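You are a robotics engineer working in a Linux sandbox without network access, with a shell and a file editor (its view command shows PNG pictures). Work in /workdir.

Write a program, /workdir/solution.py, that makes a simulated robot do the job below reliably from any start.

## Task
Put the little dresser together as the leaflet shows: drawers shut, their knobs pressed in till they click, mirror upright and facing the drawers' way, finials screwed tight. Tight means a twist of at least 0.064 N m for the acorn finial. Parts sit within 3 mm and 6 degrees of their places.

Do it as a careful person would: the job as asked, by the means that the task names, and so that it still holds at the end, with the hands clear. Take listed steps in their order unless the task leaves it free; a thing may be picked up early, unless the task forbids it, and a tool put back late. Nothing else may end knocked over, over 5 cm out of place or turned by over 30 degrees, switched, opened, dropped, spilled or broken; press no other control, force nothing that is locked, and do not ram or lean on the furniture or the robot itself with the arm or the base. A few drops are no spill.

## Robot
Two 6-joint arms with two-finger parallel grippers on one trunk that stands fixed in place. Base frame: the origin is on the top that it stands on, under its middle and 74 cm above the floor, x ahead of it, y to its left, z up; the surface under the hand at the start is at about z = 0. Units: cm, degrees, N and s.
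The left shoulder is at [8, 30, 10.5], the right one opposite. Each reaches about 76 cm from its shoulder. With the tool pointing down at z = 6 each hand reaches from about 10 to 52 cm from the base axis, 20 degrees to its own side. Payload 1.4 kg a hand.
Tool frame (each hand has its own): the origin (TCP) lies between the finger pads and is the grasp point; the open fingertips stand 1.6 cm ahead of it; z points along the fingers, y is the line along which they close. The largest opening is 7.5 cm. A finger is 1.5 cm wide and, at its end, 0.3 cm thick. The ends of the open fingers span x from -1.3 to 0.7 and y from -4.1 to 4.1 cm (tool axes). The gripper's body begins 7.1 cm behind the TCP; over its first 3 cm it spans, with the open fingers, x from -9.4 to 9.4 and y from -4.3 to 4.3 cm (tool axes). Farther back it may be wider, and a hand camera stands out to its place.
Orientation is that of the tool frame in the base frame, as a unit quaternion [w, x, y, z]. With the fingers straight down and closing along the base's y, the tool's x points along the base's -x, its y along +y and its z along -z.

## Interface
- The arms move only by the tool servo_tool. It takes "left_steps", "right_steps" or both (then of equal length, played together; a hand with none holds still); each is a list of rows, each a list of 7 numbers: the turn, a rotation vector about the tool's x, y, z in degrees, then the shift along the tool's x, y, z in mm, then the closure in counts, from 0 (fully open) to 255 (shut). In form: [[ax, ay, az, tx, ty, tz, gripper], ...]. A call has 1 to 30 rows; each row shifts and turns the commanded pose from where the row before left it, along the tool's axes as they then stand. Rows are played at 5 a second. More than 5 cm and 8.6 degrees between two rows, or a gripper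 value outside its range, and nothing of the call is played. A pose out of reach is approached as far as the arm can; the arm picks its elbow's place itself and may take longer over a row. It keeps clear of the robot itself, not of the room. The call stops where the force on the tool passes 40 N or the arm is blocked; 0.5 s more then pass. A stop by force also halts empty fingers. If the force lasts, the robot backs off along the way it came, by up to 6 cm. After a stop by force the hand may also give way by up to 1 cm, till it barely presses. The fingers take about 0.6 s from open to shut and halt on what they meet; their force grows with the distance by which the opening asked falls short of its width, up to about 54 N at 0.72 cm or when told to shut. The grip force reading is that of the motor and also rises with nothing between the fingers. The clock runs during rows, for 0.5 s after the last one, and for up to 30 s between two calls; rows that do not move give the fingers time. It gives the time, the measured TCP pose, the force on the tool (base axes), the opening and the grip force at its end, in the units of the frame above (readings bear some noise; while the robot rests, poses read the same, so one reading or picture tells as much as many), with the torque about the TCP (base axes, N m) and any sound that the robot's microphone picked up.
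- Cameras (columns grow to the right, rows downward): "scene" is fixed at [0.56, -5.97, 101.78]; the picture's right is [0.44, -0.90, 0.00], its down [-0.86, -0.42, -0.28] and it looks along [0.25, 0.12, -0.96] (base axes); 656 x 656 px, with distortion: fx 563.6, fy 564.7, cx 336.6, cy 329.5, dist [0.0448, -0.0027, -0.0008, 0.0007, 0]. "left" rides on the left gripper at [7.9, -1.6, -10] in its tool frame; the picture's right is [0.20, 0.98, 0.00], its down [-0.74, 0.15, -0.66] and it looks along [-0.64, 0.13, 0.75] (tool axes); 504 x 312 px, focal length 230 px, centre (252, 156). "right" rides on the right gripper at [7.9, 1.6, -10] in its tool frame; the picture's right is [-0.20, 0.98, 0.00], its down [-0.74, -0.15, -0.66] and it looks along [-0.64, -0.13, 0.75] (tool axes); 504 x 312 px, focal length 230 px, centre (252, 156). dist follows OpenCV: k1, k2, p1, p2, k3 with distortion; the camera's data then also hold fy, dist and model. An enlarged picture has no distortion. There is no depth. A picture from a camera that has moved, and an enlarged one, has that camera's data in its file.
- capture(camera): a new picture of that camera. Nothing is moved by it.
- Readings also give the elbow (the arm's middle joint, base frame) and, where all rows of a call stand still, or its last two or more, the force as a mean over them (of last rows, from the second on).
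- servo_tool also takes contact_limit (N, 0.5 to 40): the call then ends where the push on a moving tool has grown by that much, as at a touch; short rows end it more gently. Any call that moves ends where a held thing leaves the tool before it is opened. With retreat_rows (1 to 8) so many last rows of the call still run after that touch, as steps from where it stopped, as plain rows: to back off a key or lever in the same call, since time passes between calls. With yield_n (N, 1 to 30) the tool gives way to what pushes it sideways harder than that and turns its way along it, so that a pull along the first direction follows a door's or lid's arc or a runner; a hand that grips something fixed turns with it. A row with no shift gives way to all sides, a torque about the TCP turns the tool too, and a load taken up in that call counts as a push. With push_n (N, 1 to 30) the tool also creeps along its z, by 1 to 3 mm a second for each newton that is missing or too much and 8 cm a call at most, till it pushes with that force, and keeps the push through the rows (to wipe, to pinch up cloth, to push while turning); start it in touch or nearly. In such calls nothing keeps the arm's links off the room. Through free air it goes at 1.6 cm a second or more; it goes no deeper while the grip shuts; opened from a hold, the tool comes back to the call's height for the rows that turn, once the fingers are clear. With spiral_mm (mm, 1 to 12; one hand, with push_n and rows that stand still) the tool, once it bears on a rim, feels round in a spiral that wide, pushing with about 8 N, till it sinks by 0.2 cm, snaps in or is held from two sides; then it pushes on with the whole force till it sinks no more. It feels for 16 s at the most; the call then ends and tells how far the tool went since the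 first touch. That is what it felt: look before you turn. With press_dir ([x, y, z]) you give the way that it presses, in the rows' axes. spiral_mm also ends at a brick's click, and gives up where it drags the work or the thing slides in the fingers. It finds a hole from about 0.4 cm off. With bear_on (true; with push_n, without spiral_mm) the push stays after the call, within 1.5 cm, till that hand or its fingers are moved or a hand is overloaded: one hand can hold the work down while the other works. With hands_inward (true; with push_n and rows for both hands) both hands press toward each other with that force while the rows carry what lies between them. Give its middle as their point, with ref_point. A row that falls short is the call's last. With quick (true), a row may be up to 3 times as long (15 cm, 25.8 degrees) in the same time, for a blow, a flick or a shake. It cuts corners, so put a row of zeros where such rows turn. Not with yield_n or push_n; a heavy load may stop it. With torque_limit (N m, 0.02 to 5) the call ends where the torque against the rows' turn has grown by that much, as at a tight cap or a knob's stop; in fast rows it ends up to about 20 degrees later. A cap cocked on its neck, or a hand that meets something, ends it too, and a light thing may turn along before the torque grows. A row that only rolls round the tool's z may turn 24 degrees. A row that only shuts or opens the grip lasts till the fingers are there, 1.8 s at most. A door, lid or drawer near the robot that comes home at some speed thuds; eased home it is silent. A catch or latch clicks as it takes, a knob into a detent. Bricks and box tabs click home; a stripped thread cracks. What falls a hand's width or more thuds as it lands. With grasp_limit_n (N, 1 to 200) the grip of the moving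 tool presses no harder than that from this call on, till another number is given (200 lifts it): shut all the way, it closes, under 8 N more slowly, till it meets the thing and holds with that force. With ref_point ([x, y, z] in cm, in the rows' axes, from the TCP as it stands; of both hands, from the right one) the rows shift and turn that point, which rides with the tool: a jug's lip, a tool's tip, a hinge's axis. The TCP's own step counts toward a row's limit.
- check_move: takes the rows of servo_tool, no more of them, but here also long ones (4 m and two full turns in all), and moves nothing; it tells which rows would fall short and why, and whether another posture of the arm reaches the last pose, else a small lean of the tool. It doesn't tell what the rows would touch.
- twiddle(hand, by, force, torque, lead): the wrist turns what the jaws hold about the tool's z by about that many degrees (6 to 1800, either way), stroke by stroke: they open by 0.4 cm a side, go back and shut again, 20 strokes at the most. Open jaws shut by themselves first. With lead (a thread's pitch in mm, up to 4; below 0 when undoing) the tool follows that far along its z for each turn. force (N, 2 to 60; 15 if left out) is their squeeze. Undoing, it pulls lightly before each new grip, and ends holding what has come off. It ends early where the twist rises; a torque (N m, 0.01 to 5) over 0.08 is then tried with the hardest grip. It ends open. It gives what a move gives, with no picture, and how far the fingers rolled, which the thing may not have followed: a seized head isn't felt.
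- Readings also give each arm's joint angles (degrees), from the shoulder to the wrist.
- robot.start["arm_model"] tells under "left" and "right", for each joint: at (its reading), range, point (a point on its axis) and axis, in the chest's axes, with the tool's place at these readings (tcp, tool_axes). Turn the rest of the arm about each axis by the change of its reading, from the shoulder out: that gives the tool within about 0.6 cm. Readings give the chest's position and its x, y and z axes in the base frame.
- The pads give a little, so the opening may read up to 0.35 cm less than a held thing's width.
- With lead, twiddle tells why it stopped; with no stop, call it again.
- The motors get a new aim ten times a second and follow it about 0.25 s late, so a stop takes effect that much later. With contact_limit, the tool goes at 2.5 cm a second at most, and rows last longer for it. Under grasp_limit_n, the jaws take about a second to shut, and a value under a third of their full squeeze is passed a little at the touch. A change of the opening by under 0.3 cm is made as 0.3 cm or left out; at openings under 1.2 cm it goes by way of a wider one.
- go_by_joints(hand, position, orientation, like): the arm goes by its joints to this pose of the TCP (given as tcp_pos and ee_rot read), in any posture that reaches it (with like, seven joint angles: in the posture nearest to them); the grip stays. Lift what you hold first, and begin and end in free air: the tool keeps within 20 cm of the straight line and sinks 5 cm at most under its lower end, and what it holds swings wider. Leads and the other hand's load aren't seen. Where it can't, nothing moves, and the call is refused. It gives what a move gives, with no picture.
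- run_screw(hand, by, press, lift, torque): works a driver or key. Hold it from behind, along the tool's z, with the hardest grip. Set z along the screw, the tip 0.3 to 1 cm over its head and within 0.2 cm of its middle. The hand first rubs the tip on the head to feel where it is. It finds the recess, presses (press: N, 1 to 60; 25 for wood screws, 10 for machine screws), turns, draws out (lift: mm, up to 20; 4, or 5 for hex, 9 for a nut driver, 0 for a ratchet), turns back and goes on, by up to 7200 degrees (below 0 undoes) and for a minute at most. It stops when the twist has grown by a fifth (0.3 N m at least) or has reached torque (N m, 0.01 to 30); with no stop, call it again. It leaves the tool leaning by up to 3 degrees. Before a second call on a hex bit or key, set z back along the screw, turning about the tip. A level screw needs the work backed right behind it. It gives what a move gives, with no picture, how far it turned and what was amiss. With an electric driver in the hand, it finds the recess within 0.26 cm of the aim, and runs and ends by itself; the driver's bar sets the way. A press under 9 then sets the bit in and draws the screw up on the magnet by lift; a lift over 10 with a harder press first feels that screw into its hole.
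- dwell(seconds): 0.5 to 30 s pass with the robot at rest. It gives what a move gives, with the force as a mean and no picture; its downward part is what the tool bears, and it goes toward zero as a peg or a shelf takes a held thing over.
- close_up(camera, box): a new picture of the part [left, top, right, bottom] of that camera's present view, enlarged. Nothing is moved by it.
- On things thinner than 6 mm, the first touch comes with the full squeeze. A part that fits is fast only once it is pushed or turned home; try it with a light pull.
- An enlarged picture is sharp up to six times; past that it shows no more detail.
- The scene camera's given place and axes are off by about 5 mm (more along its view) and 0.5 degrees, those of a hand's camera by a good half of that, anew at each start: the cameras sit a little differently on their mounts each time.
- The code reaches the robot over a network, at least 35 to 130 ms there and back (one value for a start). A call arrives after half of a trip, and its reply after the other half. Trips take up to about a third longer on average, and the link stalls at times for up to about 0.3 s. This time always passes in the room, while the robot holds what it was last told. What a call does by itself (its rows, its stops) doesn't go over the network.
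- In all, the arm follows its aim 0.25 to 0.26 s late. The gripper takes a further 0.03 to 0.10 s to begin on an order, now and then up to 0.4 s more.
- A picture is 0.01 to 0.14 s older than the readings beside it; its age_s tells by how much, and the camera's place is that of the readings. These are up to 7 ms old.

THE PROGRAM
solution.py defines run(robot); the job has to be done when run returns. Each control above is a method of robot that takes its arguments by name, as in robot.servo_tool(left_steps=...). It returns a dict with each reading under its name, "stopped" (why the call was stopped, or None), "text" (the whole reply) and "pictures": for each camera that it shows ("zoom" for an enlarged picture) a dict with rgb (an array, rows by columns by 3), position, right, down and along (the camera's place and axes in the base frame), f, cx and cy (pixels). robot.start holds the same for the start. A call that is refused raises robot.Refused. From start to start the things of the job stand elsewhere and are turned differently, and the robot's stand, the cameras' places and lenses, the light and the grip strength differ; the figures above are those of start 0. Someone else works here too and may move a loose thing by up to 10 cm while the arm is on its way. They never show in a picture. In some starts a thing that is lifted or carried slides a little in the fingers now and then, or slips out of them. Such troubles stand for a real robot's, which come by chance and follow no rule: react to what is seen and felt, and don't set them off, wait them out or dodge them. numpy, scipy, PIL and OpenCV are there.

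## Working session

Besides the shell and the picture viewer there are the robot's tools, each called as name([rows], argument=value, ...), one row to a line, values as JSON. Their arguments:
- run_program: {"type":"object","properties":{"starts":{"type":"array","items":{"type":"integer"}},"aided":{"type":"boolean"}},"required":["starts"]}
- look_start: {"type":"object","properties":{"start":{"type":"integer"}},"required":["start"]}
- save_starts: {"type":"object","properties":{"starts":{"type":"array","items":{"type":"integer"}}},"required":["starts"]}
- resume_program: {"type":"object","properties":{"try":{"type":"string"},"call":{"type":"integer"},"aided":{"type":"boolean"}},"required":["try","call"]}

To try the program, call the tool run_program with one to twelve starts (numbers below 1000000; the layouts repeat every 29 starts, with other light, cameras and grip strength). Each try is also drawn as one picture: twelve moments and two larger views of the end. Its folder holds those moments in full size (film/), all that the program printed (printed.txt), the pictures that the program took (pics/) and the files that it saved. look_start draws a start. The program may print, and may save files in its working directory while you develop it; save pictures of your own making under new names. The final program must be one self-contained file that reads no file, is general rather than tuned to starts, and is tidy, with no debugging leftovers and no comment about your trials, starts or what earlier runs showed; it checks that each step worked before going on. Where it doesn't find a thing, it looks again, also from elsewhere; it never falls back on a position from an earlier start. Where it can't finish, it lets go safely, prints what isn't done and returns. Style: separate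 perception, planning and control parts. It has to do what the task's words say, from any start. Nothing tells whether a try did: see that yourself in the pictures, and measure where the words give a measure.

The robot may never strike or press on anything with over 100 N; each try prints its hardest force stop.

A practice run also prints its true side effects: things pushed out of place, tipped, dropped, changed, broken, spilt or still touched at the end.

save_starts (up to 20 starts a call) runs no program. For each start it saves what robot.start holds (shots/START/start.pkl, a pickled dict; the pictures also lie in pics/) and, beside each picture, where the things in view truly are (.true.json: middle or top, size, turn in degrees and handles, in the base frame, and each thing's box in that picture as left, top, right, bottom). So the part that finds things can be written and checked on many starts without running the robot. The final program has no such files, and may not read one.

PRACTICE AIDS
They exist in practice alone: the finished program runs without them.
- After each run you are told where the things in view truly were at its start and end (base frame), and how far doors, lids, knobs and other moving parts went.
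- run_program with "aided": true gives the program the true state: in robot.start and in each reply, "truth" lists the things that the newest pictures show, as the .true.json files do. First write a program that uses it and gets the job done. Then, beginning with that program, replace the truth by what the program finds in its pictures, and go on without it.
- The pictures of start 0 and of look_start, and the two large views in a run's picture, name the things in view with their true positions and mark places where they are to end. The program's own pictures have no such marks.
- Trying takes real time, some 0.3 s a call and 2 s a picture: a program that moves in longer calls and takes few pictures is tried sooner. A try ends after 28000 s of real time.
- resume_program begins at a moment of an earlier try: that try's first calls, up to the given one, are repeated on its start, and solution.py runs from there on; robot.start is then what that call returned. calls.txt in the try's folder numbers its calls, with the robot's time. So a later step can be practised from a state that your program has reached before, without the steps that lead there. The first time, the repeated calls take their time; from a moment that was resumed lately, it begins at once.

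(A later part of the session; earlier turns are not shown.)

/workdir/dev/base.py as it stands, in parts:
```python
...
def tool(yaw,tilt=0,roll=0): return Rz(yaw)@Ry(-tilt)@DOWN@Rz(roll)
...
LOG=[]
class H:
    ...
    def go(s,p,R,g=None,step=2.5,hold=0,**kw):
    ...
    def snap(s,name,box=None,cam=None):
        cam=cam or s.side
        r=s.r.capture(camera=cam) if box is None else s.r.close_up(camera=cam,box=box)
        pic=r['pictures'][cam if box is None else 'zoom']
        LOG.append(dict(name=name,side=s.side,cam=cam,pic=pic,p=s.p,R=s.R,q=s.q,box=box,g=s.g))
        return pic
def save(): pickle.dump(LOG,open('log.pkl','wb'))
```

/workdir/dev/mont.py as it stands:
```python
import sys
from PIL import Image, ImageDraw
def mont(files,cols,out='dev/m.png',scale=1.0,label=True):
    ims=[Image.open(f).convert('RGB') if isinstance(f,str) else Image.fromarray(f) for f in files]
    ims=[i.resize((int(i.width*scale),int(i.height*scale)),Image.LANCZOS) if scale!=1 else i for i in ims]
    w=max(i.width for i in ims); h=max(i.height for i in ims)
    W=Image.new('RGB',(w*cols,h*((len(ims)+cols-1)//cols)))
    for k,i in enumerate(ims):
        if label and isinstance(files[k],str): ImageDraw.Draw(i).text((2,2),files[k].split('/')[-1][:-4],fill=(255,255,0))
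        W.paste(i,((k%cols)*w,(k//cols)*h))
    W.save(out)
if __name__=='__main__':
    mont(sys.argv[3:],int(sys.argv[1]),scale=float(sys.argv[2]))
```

View /workdir/dev/m.png

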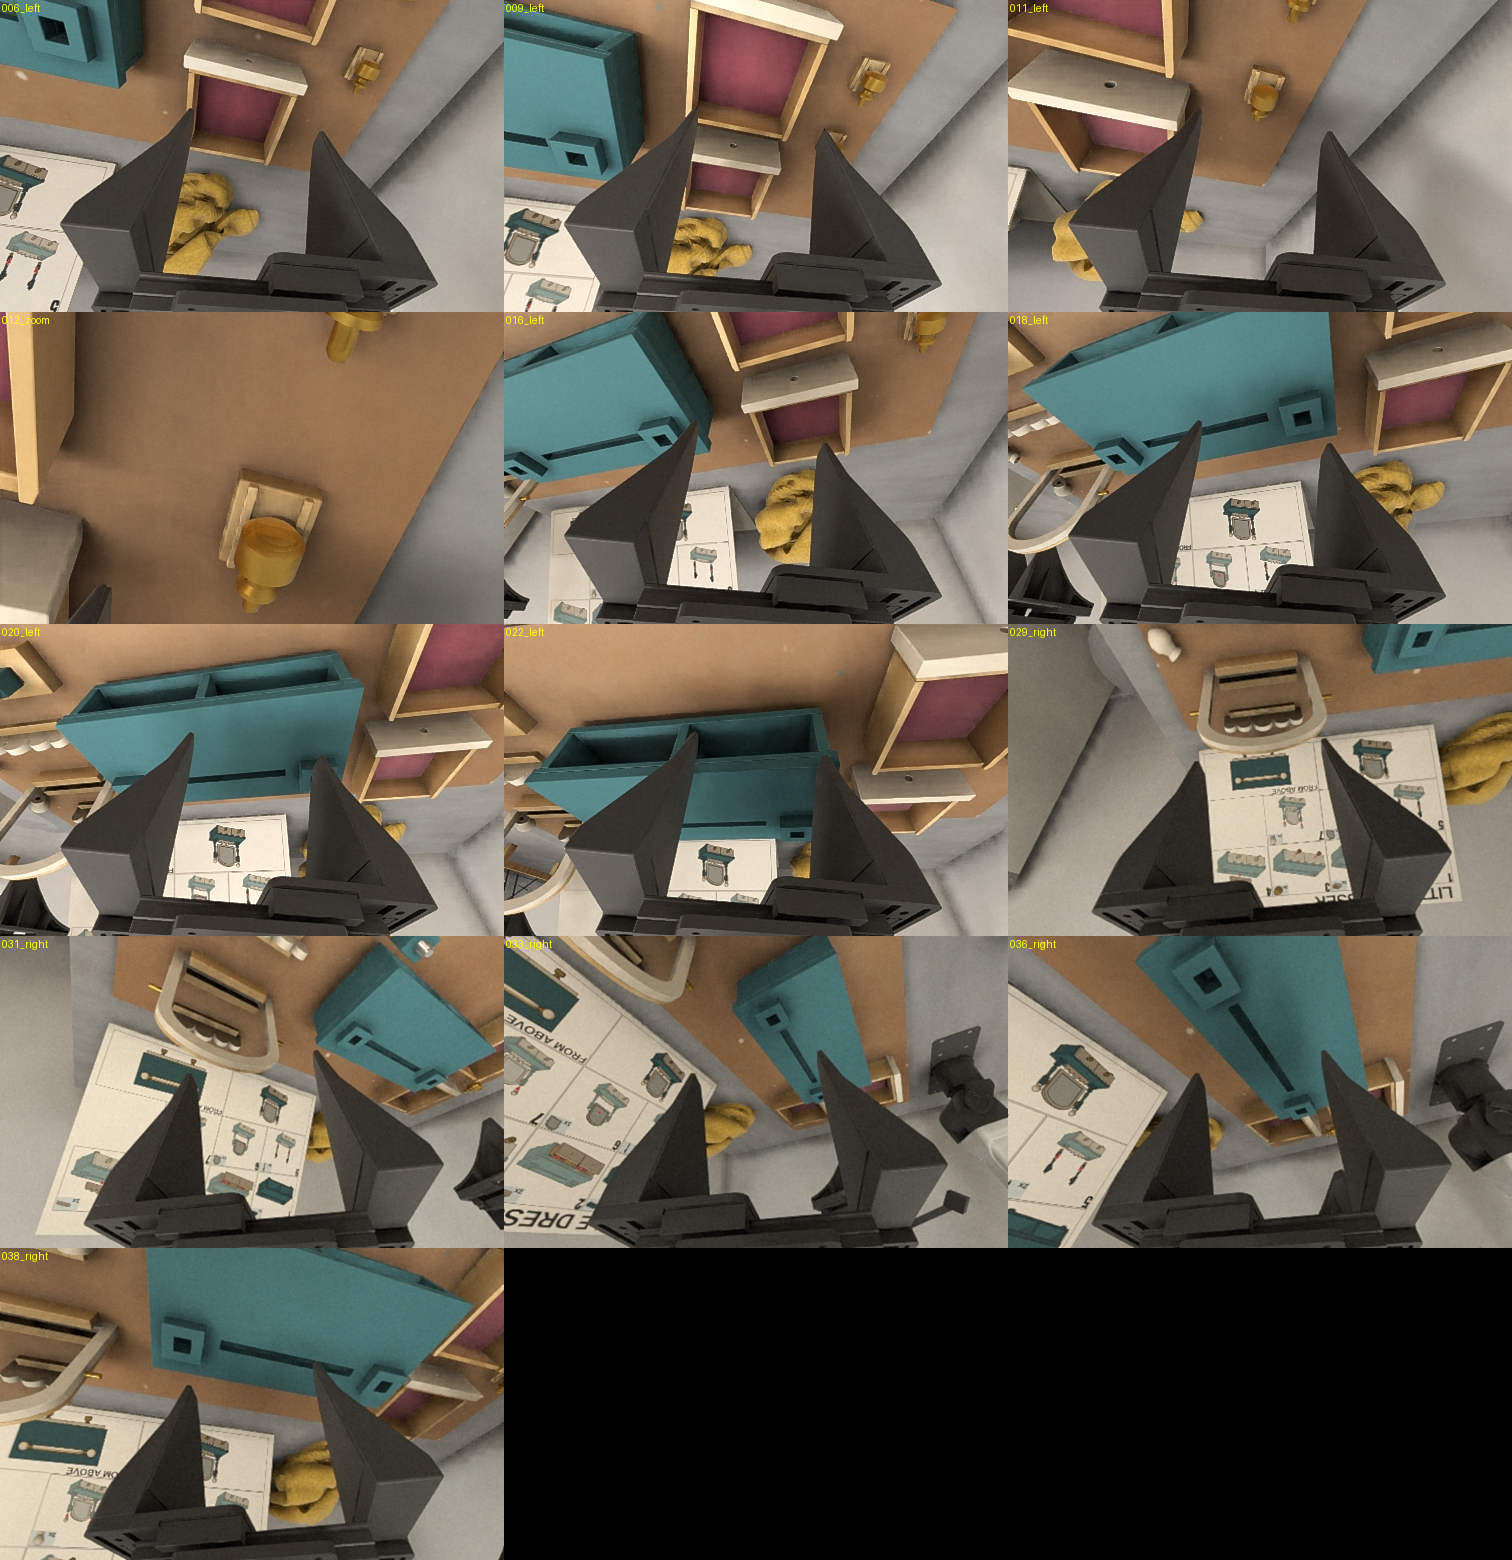

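```bash
cd /workdir; cat dev/base.py > solution.py; cat >> solution.py <<'EOF'
def proj(c,p):
    d=np.array(p)-c['position']; z=d@c['along']; return np.array([c['cx']+c['f']*(d@c['right'])/z, c['cy']+c['f']*(d@c['down'])/z])
def run(robot):
    Rr=H(robot,'right'); c=robot.start['pictures']['scene']
    def shot(n):
        u=proj(c,Rr.p+Rr.R@[0,0,-9]); Rr.snap(n,[float(u[0]-130),float(u[1]-130),float(u[0]+130),float(u[1]+130)],cam='scene')
    Rr.go([38,-42,14],tool(-20))
    Rr.go([34,-48,14],tool(-25)); shot('a')
    Rr.go([34,-48,14],tool(-25),g=255,hold=5); shot('b'); Rr.snap('b')
    Rr.go([34,-48,14],tool(65),g=255,hold=5); shot('c')
    Rr.go([34,-48,14],tool(65),g=0,hold=5); shot('d')
    Rr.go([34,-48,14],tool(-25))
    Rr.go([34,-48,14],tool(-115),g=128,hold=5); shot('e'); Rr.snap('e'); print(Rr.last['right_finger_gap'])
    Rr.go([34,-48,14],tool(-25),g=0)
    Rr.go([20,-60,22],tool(-70,20))
    Rr.go([14,-70,28],tool(-110,90)); shot('f')
    save()
EOF
```

```text
(no output)
```

run_program(starts=[19])

```text
start 19: the program ran to its end; ended at 28 s after 18 calls; force stops 0; side effects: none; picture: runs/006_start19/film.png
truly, at the start (base frame, cm): little teal chest middle [34.2, -0.5, 4.9], turned 173.0 degrees; little drawer middle [27.5, 19.5, 2.8], turned -93.0 degrees; little drawer middle [41.0, 18.9, 2.8], turned -93.0 degrees; scalloped rail middle [30.0, -24.7, 2.4], turned -93.0 degrees; mirror post middle [23.3, -18.8, 8.4], turned -93.0 degrees; mirror post middle [23.0, -24.8, 8.4], turned 87.0 degrees; arched mirror middle [38.0, -25.0, 7.8], turned -93.0 degrees; brass drawer knob middle [35.4, 30.2, 2.4], turned -93.0 degrees; acorn finial middle [19.4, -31.0, 1.8], turned -37.0 degrees; acorn finial middle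 [31.6, -15.5, 1.8], turned 123.0 degrees; dresser leaflet middle [63.0, -19.0, 13.3], turned -90.0 degrees; top rail middle [24.8, -26.5, -8.5], turned -90.0 degrees; yellow t-shirt middle [63.9, 15.6, 3.5], its own corners (two of the hem, then the upper outer ends) [[66.3, 9.6, 0.1], [61.6, 14.7, 0.1], [65.0, 26.2, 0.1], [67.8, 18.0, 0.1]], the middle of its top edge [66.0, 17.2, 7.7], 17% lying open; dresser project board middle [33.6, -1.3, 1.4], turned -93.0 degrees; spindle middle [24.8, -31.3, -16.7], turned 90.0 degrees; split spindle middle [24.8, -28.1, -16.7], turned 90.0 degrees
truly, at the end (base frame, cm): little teal chest middle [34.2, -0.5, 4.9], turned 173.0 degrees; little drawer middle [27.5, 19.5, 2.8], turned -93.0 degrees; little drawer middle [41.0, 18.9, 2.8], turned -93.0 degrees; scalloped rail middle [30.0, -24.7, 2.4], turned -93.0 degrees; mirror post middle [23.3, -18.8, 8.4], turned -93.0 degrees; mirror post middle [23.0, -24.8, 8.4], turned 87.0 degrees; arched mirror middle [38.0, -25.0, 7.8], turned -93.0 degrees; brass drawer knob middle [35.4, 30.2, 2.4], turned -93.0 degrees; acorn finial middle [19.4, -31.0, 1.8], turned -37.0 degrees; acorn finial middle [31.6, -15.5, 1.8], turned 123.0 degrees; yellow t-shirt middle [63.9, 15.6, 3.5], its own corners (two of the hem, then the upper outer ends) [[66.3, 9.6, 0.1], [61.6, 14.7, 0.1], [65.0, 26.2, 0.1], [67.8, 18.0, 0.1]], the middle of its top edge [66.0, 17.2, 7.7], 17% lying open; dresser project board middle [33.6, -1.3, 1.4], turned -93.0 degrees; lazy susan leaflet middle [20.4, 17.0, -21.2], turned -90.0 degrees
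right t 1.6 cmd [ 38. -42.  14.] err [ 0.1   0.38 -0.4 ] [ 0.43 -0.19  0.66] q [-20.1  25.9   0.   70.2  83.9  89.5  -0.7] F [-4.2, 1.1, -3.6] None []
right t 2.7 cmd [ 34. -48.  14.] err [ 0.54  0.12 -0.5 ] [ 0.82  0.52 -1.01] q [-31.5  25.6   0.   71.   84.2  89.6  -5.5] F [7.8, -4.7, 3.2] None []
right t 5.0 cmd [ 34. -48.  14.] err [ 0.49  0.08 -0.47] [ 0.82  0.52 -0.65] q [-31.6  25.5   0.   71.1  84.3  89.6  -6. ] F [6.7, -3.2, 2.6] None []
right t 9.2 cmd [ 34. -48.  14.] err [-0.1  -0.05 -0.38] [ 0.88  0.97 -1.24] q [-25.5  13.9   0.   86.3  81.   89.6 -89.2] F [6.1, -2.9, 3.2] None []
right t 11.9 cmd [ 34. -48.  14.] err [-0.17 -0.07 -0.44] [ 0.98  1.03 -1.5 ] q [-25.6  14.    0.   86.3  81.1  89.6 -89.1] F [0.2, 0.3, 0.0] None []
right t 15.1 cmd [ 34. -48.  14.] err [-0.05  0.31  0.1 ] [-0.04 -0.7   2.63] q [-31.3  22.7   0.   73.5  83.2  89.6  -9. ] F [-6.1, 5.4, -4.7] None []
right t 19.2 cmd [ 34. -48.  14.] err [ 0.27  0.27 -0.25] [1.03 0.52 1.43] q [-39.6  16.7   0.   82.7  81.7  89.6  74.1] F [5.6, -3.1, 3.0] None []
3.68
right t 22.5 cmd [ 34. -48.  14.] err [-0.15  0.15  0.12] [-0.04 -0.7  -2.88] q [-32.2  22.8   0.   73.3  83.3  89.7  -4.4] F [-6.9, 4.4, -4.5] None []
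right t 24.9 cmd [ 20. -60.  22.] err [-0.12  0.65 -1.27] [3.36 1.4  1.47] q [-64.5   9.    0.   75.2  79.4  91.3   3.7] F [0.9, 0.3, -2.9] None []
right t 27.8 cmd [ 14. -70.  28.] err [-0.06  0.13  0.03] [ 1.47 -0.55  1.18] q [-61.3 -15.    0.  125.2 -17.9 137.5   1.8] F [-1.9, -0.8, 4.3] None []
```

```bash
cd /workdir; python3 dev/mont.py 3 0.85 $(ls runs/006_start19/pics/*zoom.png)
```

```text
(no output)
```

View /workdir/dev/m.png

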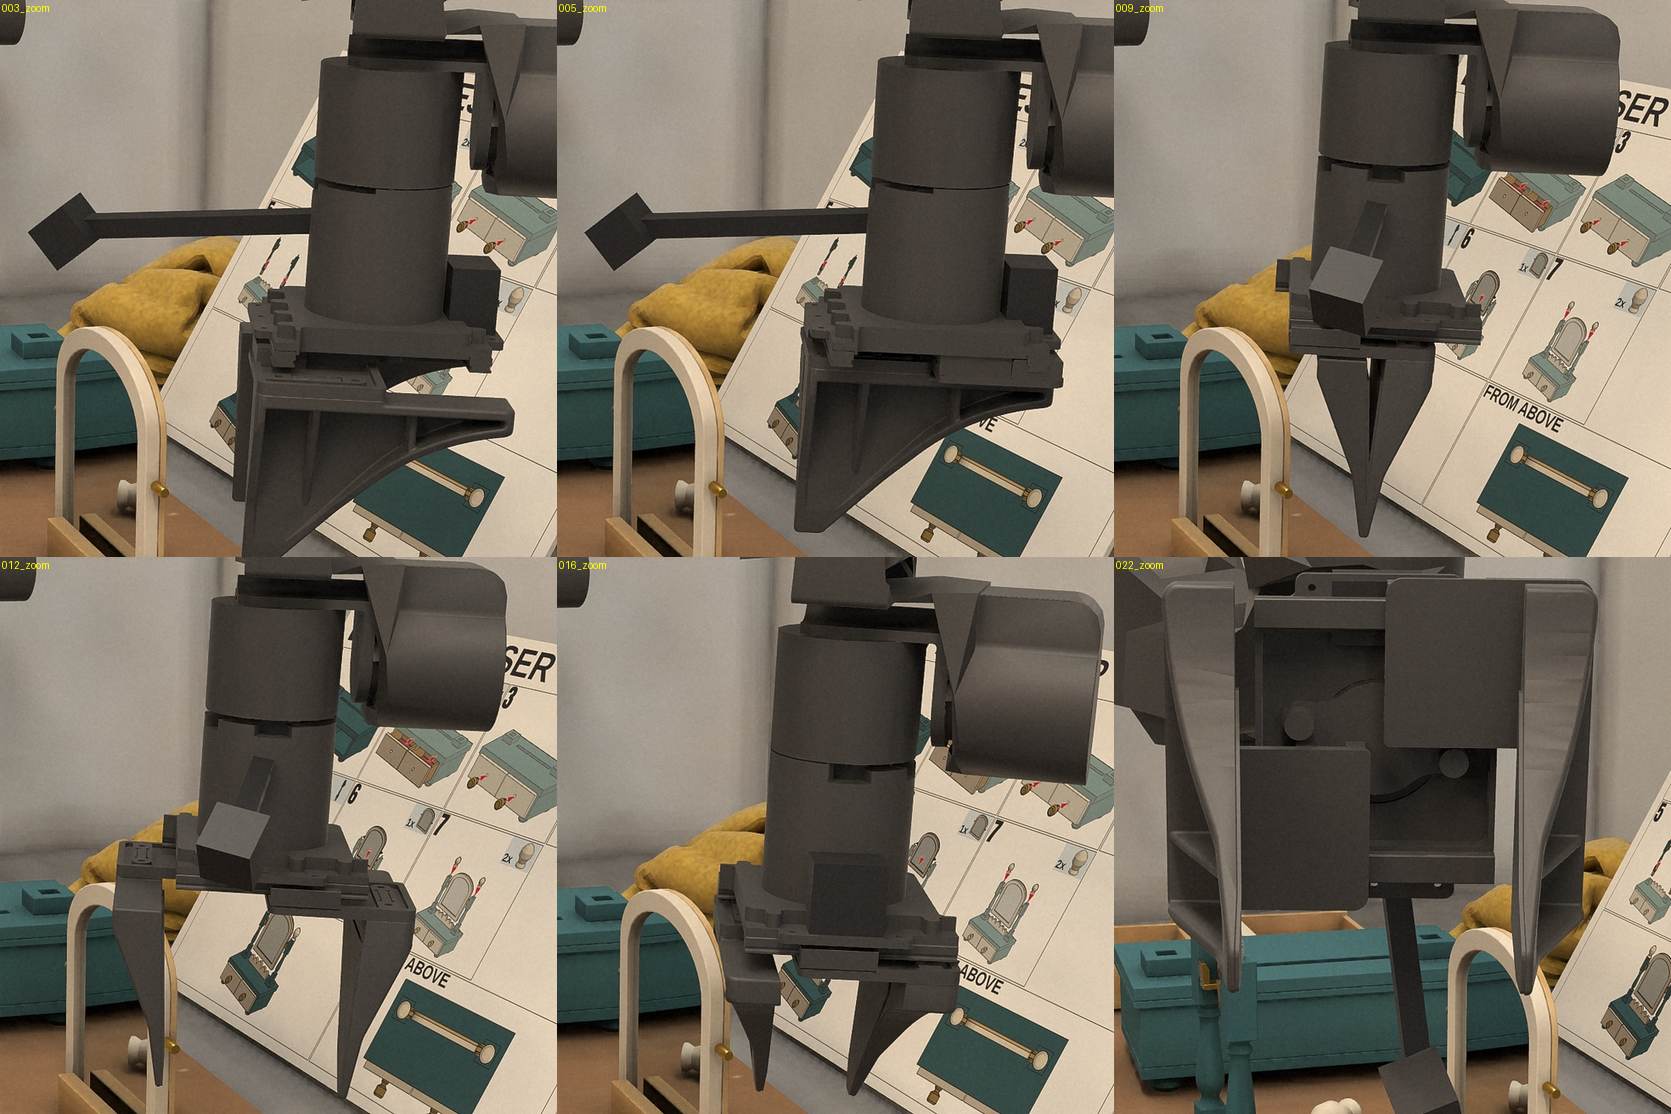

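```bash
cd /workdir; cat dev/base.py > solution.py; cat >> solution.py <<'EOF'
def proj(c,p):
    d=np.array(p)-c['position']; z=d@c['along']; return np.array([c['cx']+c['f']*(d@c['right'])/z, c['cy']+c['f']*(d@c['down'])/z]),z
def run(robot):
    Rr=H(robot,'right'); L=H(robot,'left'); c=robot.start['pictures']['scene']
    Rr.go([34,-42,14],tool(-20)); Rr.go([6,-58,14],tool(-90)); Rr.go([-15,-48,14],tool(-140))
    r=robot.capture(camera='scene')
    for t in r['truth']:
        if any(k in t['name'] for k in ('leaflet','shirt','board','spindle','top rail','armchair')): continue
        u,z=proj(c,t['centre']); h=max(54,0.6*max(t['size'])*c['f']/z)
        Rr.snap(t['name'],[float(u[0]-h),float(u[1]-h),float(u[0]+h),float(u[1]+h)],cam='scene'); LOG[-1]['truth']=t
    if c['position'][1]>-100:
      Rr.go([6,-58,14],tool(-90));Rr.go([34,-42,18],tool(-20,15))
    save()
EOF
```

```text
(no output)
```

run_program(starts=[0,17,19], aided=true)

```text
start 0: the program ran to its end; ended at 15 s after 17 calls; force stops 0; side effects: none; picture: runs/007_start0/film.png
truly, at the start (base frame, cm): little teal chest middle [26.8, 3.8, 4.9], turned -90.0 degrees; little drawer middle [21.5, 24.2, 2.8], turned -90.0 degrees; little drawer middle [35.0, 24.3, 2.8], turned -90.0 degrees; scalloped rail middle [26.4, -19.7, 2.4], turned -90.0 degrees; mirror post middle [19.3, -14.3, 8.4], turned -90.0 degrees; mirror post middle [19.4, -20.3, 8.4], turned 90.0 degrees; arched mirror middle [34.4, -19.7, 7.8], turned -90.0 degrees; brass drawer knob middle [20.7, 35.3, 2.4], turned -90.0 degrees; brass drawer knob middle [28.7, 35.3, 2.4], turned -90.0 degrees; acorn finial middle [16.5, -26.1, 1.8], turned 158.0 degrees; acorn finial middle [29.7, -29.8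, 1.8], turned 124.0 degrees; yellow t-shirt middle [58.9, 20.6, 3.5], its own corners (two of the hem, then the upper outer ends) [[61.3, 14.6, 0.1], [56.6, 19.7, 0.1], [60.0, 31.2, 0.1], [62.8, 23.0, 0.1]], the middle of its top edge [61.0, 22.2, 7.7], 17% lying open; dresser leaflet middle [58.4, -11.0, 13.3], turned -90.0 degrees; dresser project board middle [28.7, 3.8, 1.4], turned -90.0 degrees
truly, at the end (base frame, cm): little teal chest middle [26.8, 3.8, 4.9], turned -90.0 degrees; little drawer middle [21.5, 24.2, 2.8], turned -90.0 degrees; little drawer middle [35.0, 24.3, 2.8], turned -90.0 degrees; scalloped rail middle [26.4, -19.7, 2.4], turned -90.0 degrees; mirror post middle [19.3, -14.3, 8.4], turned -90.0 degrees; mirror post middle [19.4, -20.3, 8.4], turned 90.0 degrees; arched mirror middle [34.4, -19.7, 7.8], turned -90.0 degrees; brass drawer knob middle [20.7, 35.3, 2.4], turned -90.0 degrees; brass drawer knob middle [28.7, 35.3, 2.4], turned -90.0 degrees; acorn finial middle [16.5, -26.1, 1.8], turned 158.0 degrees; acorn finial middle [29.7, -29.8, 1.8], turned 124.0 degrees; yellow t-shirt middle [58.9, 20.6, 3.5], its own corners (two of the hem, then the upper outer ends) [[61.3, 14.6, 0.1], [56.6, 19.7, 0.1], [60.0, 31.2, 0.1], [62.8, 23.0, 0.1]], the middle of its top edge [61.0, 22.2, 7.7], 17% lying open; dresser project board middle [28.7, 3.8, 1.4], turned -90.0 degrees; dresser leaflet middle [58.4, -11.0, 13.3], turned -90.0 degrees
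right t 1.8 cmd [ 34. -42.  14.] err [ 0.43  0.15 -0.36] [ 0.64  0.35 -0.62] q [-22.6  18.3   0.   80.7  81.6  89.5  -2. ] F [6.4, -2.5, 2.8] None []
right t 5.0 cmd [  6. -58.  14.] err [0.05 0.39 0.06] [0.   0.   0.65] q [-89.8  10.6   0.   89.5  80.   90.   -0.4] F [0.5, 4.8, -3.3] None []
right t 7.6 cmd [-15. -48.  14.] err [0.7  0.21 0.06] [ 0.01 -0.36  0.86] q [-138.9    9.4    0.    90.9   80.    89.8    0.1] F [5.4, 3.7, -3.8] None []
right t 11.8 cmd [  6. -58.  14.] err [-0.07  0.53 -0.04] [ 0.08  0.08 -0.32] q [-90.2  10.3   0.   90.   79.8  90.1   0.1] F [0.2, 6.8, -3.6] None []
right t 15.0 cmd [ 34. -42.  18.] err [-0.67  0.53 -0.14] [ 1.5   0.6  -1.08] q [-23.4   3.3   0.   88.2  74.7  88.3  -1.9] F [-4.7, 2.4, -3.3] None []

start 17: the program ran to its end; ended at 14 s after 17 calls; force stops 0; side effects: none; picture: runs/007_start17/film.png
truly, at the start (base frame, cm): little teal chest middle [27.0, 1.1, 4.9], turned -18.0 degrees; little drawer middle [23.7, 19.3, 2.8], turned -91.0 degrees; little drawer middle [37.2, 19.1, 2.8], turned -91.0 degrees; scalloped rail middle [27.7, -24.8, 2.4], turned -91.0 degrees; mirror post middle [20.8, -19.2, 8.4], turned -91.0 degrees; arched mirror middle [35.7, -24.9, 7.8], turned -91.0 degrees; brass drawer knob middle [23.2, 30.3, 2.4], turned -91.0 degrees; brass drawer knob middle [31.2, 30.2, 2.4], turned -91.0 degrees; acorn finial middle [12.6, -21.1, 1.2], turned 139.0 degrees; acorn finial middle [29.4, -13.1, 1.8], turned -109.0 degrees; dresser leaflet middle [57.6, -18.3, 13.3], turned -90.0 degrees; yellow t-shirt middle [58.9, 15.6, 3.5], its own corners (two of the hem, then the upper outer ends) [[61.3, 9.6, 0.1], [56.6, 14.7, 0.1], [60.0, 26.2, 0.1], [62.8, 18.0, 0.1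]], the middle of its top edge [61.0, 17.2, 7.7], 17% lying open; dresser project board middle [30.5, -1.3, 1.4], turned -91.0 degrees
truly, at the end (base frame, cm): little teal chest middle [27.0, 1.1, 4.9], turned -18.0 degrees; little drawer middle [23.7, 19.3, 2.8], turned -91.0 degrees; little drawer middle [37.2, 19.1, 2.8], turned -91.0 degrees; scalloped rail middle [27.7, -24.8, 2.4], turned -91.0 degrees; mirror post middle [20.8, -19.2, 8.4], turned -91.0 degrees; mirror post middle [20.7, -25.2, 8.4], turned 89.0 degrees; arched mirror middle [35.7, -24.9, 7.8], turned -91.0 degrees; brass drawer knob middle [23.2, 30.3, 2.4], turned -91.0 degrees; brass drawer knob middle [31.2, 30.2, 2.4], turned -91.0 degrees; acorn finial middle [12.6, -21.1, 1.2], turned 139.0 degrees; acorn finial middle [29.4, -13.1, 1.8], turned -109.0 degrees; yellow t-shirt middle [58.9, 15.6, 3.5], its own corners (two of the hem, then the upper outer ends) [[61.3, 9.6, 0.1], [56.6, 14.7, 0.1], [60.0, 26.2, 0.1], [62.8, 18.0, 0.1]], the middle of its top edge [61.0, 17.2, 7.7], 17% lying open; dresser leaflet middle [57.6, -18.3, 13.3], turned -90.0 degrees; dresser project board middle [30.5, -1.3, 1.4], turned -91.0 degrees
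right t 1.8 cmd [ 34. -42.  14.] err [ 0.47  0.15 -0.62] [ 0.68  0.58 -0.87] q [-22.6  18.6   0.   81.   81.2  89.7  -1.7] F [5.0, -1.8, 1.4] None []
right t 5.0 cmd [  6. -58.  14.] err [ 0.01  0.31 -0.16] [-0.    0.32  0.4 ] q [-89.8  10.7   0.   89.8  79.5  90.3  -0.2] F [-0.3, 5.2, -3.7] None []
right t 7.5 cmd [-15. -48.  14.] err [ 0.23  0.03 -0.07] [-0.29  0.14  1.33] q [-139.1   10.     0.    90.4   79.4   89.9   -0.4] F [4.2, 5.0, -3.4] None []
right t 11.1 cmd [  6. -58.  14.] err [-0.06  0.15 -0.09] [-0.08  0.24  0.16] q [-90.   11.    0.   89.4  79.6  90.2  -0.1] F [-0.1, 6.7, -4.1] None []
right t 14.4 cmd [ 34. -42.  18.] err [-0.73  0.71 -0.15] [ 1.27  0.54 -0.29] q [-23.1   2.9   0.   88.7  74.5  88.4  -2.4] F [-4.9, 1.6, -3.6] None []

start 19: the program ran to its end; ended at 8 s after 14 calls; force stops 0; side effects: none; picture: runs/007_start19/film.png
truly, at the start (base frame, cm): little teal chest middle [34.2, -0.5, 4.9], turned 173.0 degrees; little drawer middle [27.5, 19.5, 2.8], turned -93.0 degrees; little drawer middle [41.0, 18.9, 2.8], turned -93.0 degrees; scalloped rail middle [30.0, -24.7, 2.4], turned -93.0 degrees; mirror post middle [23.3, -18.8, 8.4], turned -93.0 degrees; mirror post middle [23.0, -24.8, 8.4], turned 87.0 degrees; arched mirror middle [38.0, -25.0, 7.8], turned -93.0 degrees; brass drawer knob middle [35.4, 30.2, 2.4], turned -93.0 degrees; acorn finial middle [19.4, -31.0, 1.8], turned -37.0 degrees; acorn finial middle [31.6, -15.5, 1.8], turned 123.0 degrees; dresser leaflet middle [63.0, -19.0, 13.3], turned -90.0 degrees; top rail middle [24.8, -26.5, -8.5], turned -90.0 degrees; yellow t-shirt middle [63.9, 15.6, 3.5], its own corners (two of the hem, then the upper outer ends) [[66.3, 9.6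, 0.1], [61.6, 14.7, 0.1], [65.0, 26.2, 0.1], [67.8, 18.0, 0.1]], the middle of its top edge [66.0, 17.2, 7.7], 17% lying open; dresser project board middle [33.6, -1.3, 1.4], turned -93.0 degrees; spindle middle [24.8, -31.3, -16.7], turned 90.0 degrees; split spindle middle [24.8, -28.1, -16.7], turned 90.0 degrees
truly, at the end (base frame, cm): little teal chest middle [34.2, -0.5, 4.9], turned 173.0 degrees; little drawer middle [27.5, 19.5, 2.8], turned -93.0 degrees; little drawer middle [41.0, 18.9, 2.8], turned -93.0 degrees; scalloped rail middle [30.0, -24.7, 2.4], turned -93.0 degrees; mirror post middle [23.3, -18.8, 8.4], turned -93.0 degrees; mirror post middle [23.0, -24.8, 8.4], turned 87.0 degrees; arched mirror middle [36.8, -25.0, 7.8], turned -93.0 degrees; brass drawer knob middle [35.4, 30.2, 2.4], turned -93.0 degrees; acorn finial middle [19.4, -31.0, 1.8], turned -37.0 degrees; acorn finial middle [31.6, -15.5, 1.8], turned 123.0 degrees; yellow t-shirt middle [63.9, 15.6, 3.5], its own corners (two of the hem, then the upper outer ends) [[66.3, 9.6, 0.1], [61.6, 14.7, 0.1], [65.0, 26.2, 0.1], [67.8, 18.0, 0.1]], the middle of its top edge [66.0, 17.2, 7.7], 17% lying open; dresser project board middle [33.6, -1.3, 1.4], turned -93.0 degrees; lazy susan leaflet middle [20.4, 17.0, -21.2], turned -90.0 degrees
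right t 1.8 cmd [ 34. -42.  14.] err [ 0.49  0.36 -0.37] [ 0.66  0.46 -0.62] q [-22.3  18.3   0.   80.8  81.5  89.5  -1.6] F [8.2, -3.0, 3.2] None []
right t 5.0 cmd [  6. -58.  14.] err [ 0.22  0.49 -0.04] [-0.08 -0.24  0.65] q [-89.6  10.2   0.   90.1  79.6  89.8  -0.3] F [0.2, 6.1, -3.6] None []
right t 7.5 cmd [-15. -48.  14.] err [ 0.49  0.14 -0.03] [-0.31 -0.48  0.71] q [-139.3    9.8    0.    90.7   79.7   89.5    0. ] F [4.6, 4.8, -4.2] None []
```

```bash
cd /workdir; ls runs/007_start17/pics | grep png | tr '\n' ' '; python3 - <<'EOF'
import pickle,sys
sys.path.insert(0,'dev')
from mont import mont
L=pickle.load(open('runs/007_start17/log.pkl','rb'))
print([l['name'] for l in L])
mont([L[i]['pic']['rgb'] for i in (0,1,4,6,7,10)],3,scale=0.85)
EOF
```

```text
000_left.png 000_right.png 000_scene.png 005_scene.png 006_zoom.png 007_zoom.png 008_zoom.png 009_zoom.png 010_zoom.png 011_zoom.png 012_zoom.png 013_zoom.png 014_zoom.png 015_zoom.png 016_zoom.png ['little teal chest', 'little drawer', 'little drawer', 'scalloped rail', 'mirror post', 'mirror post', 'arched mirror', 'brass drawer knob', 'brass drawer knob', 'acorn finial', 'acorn finial']
```

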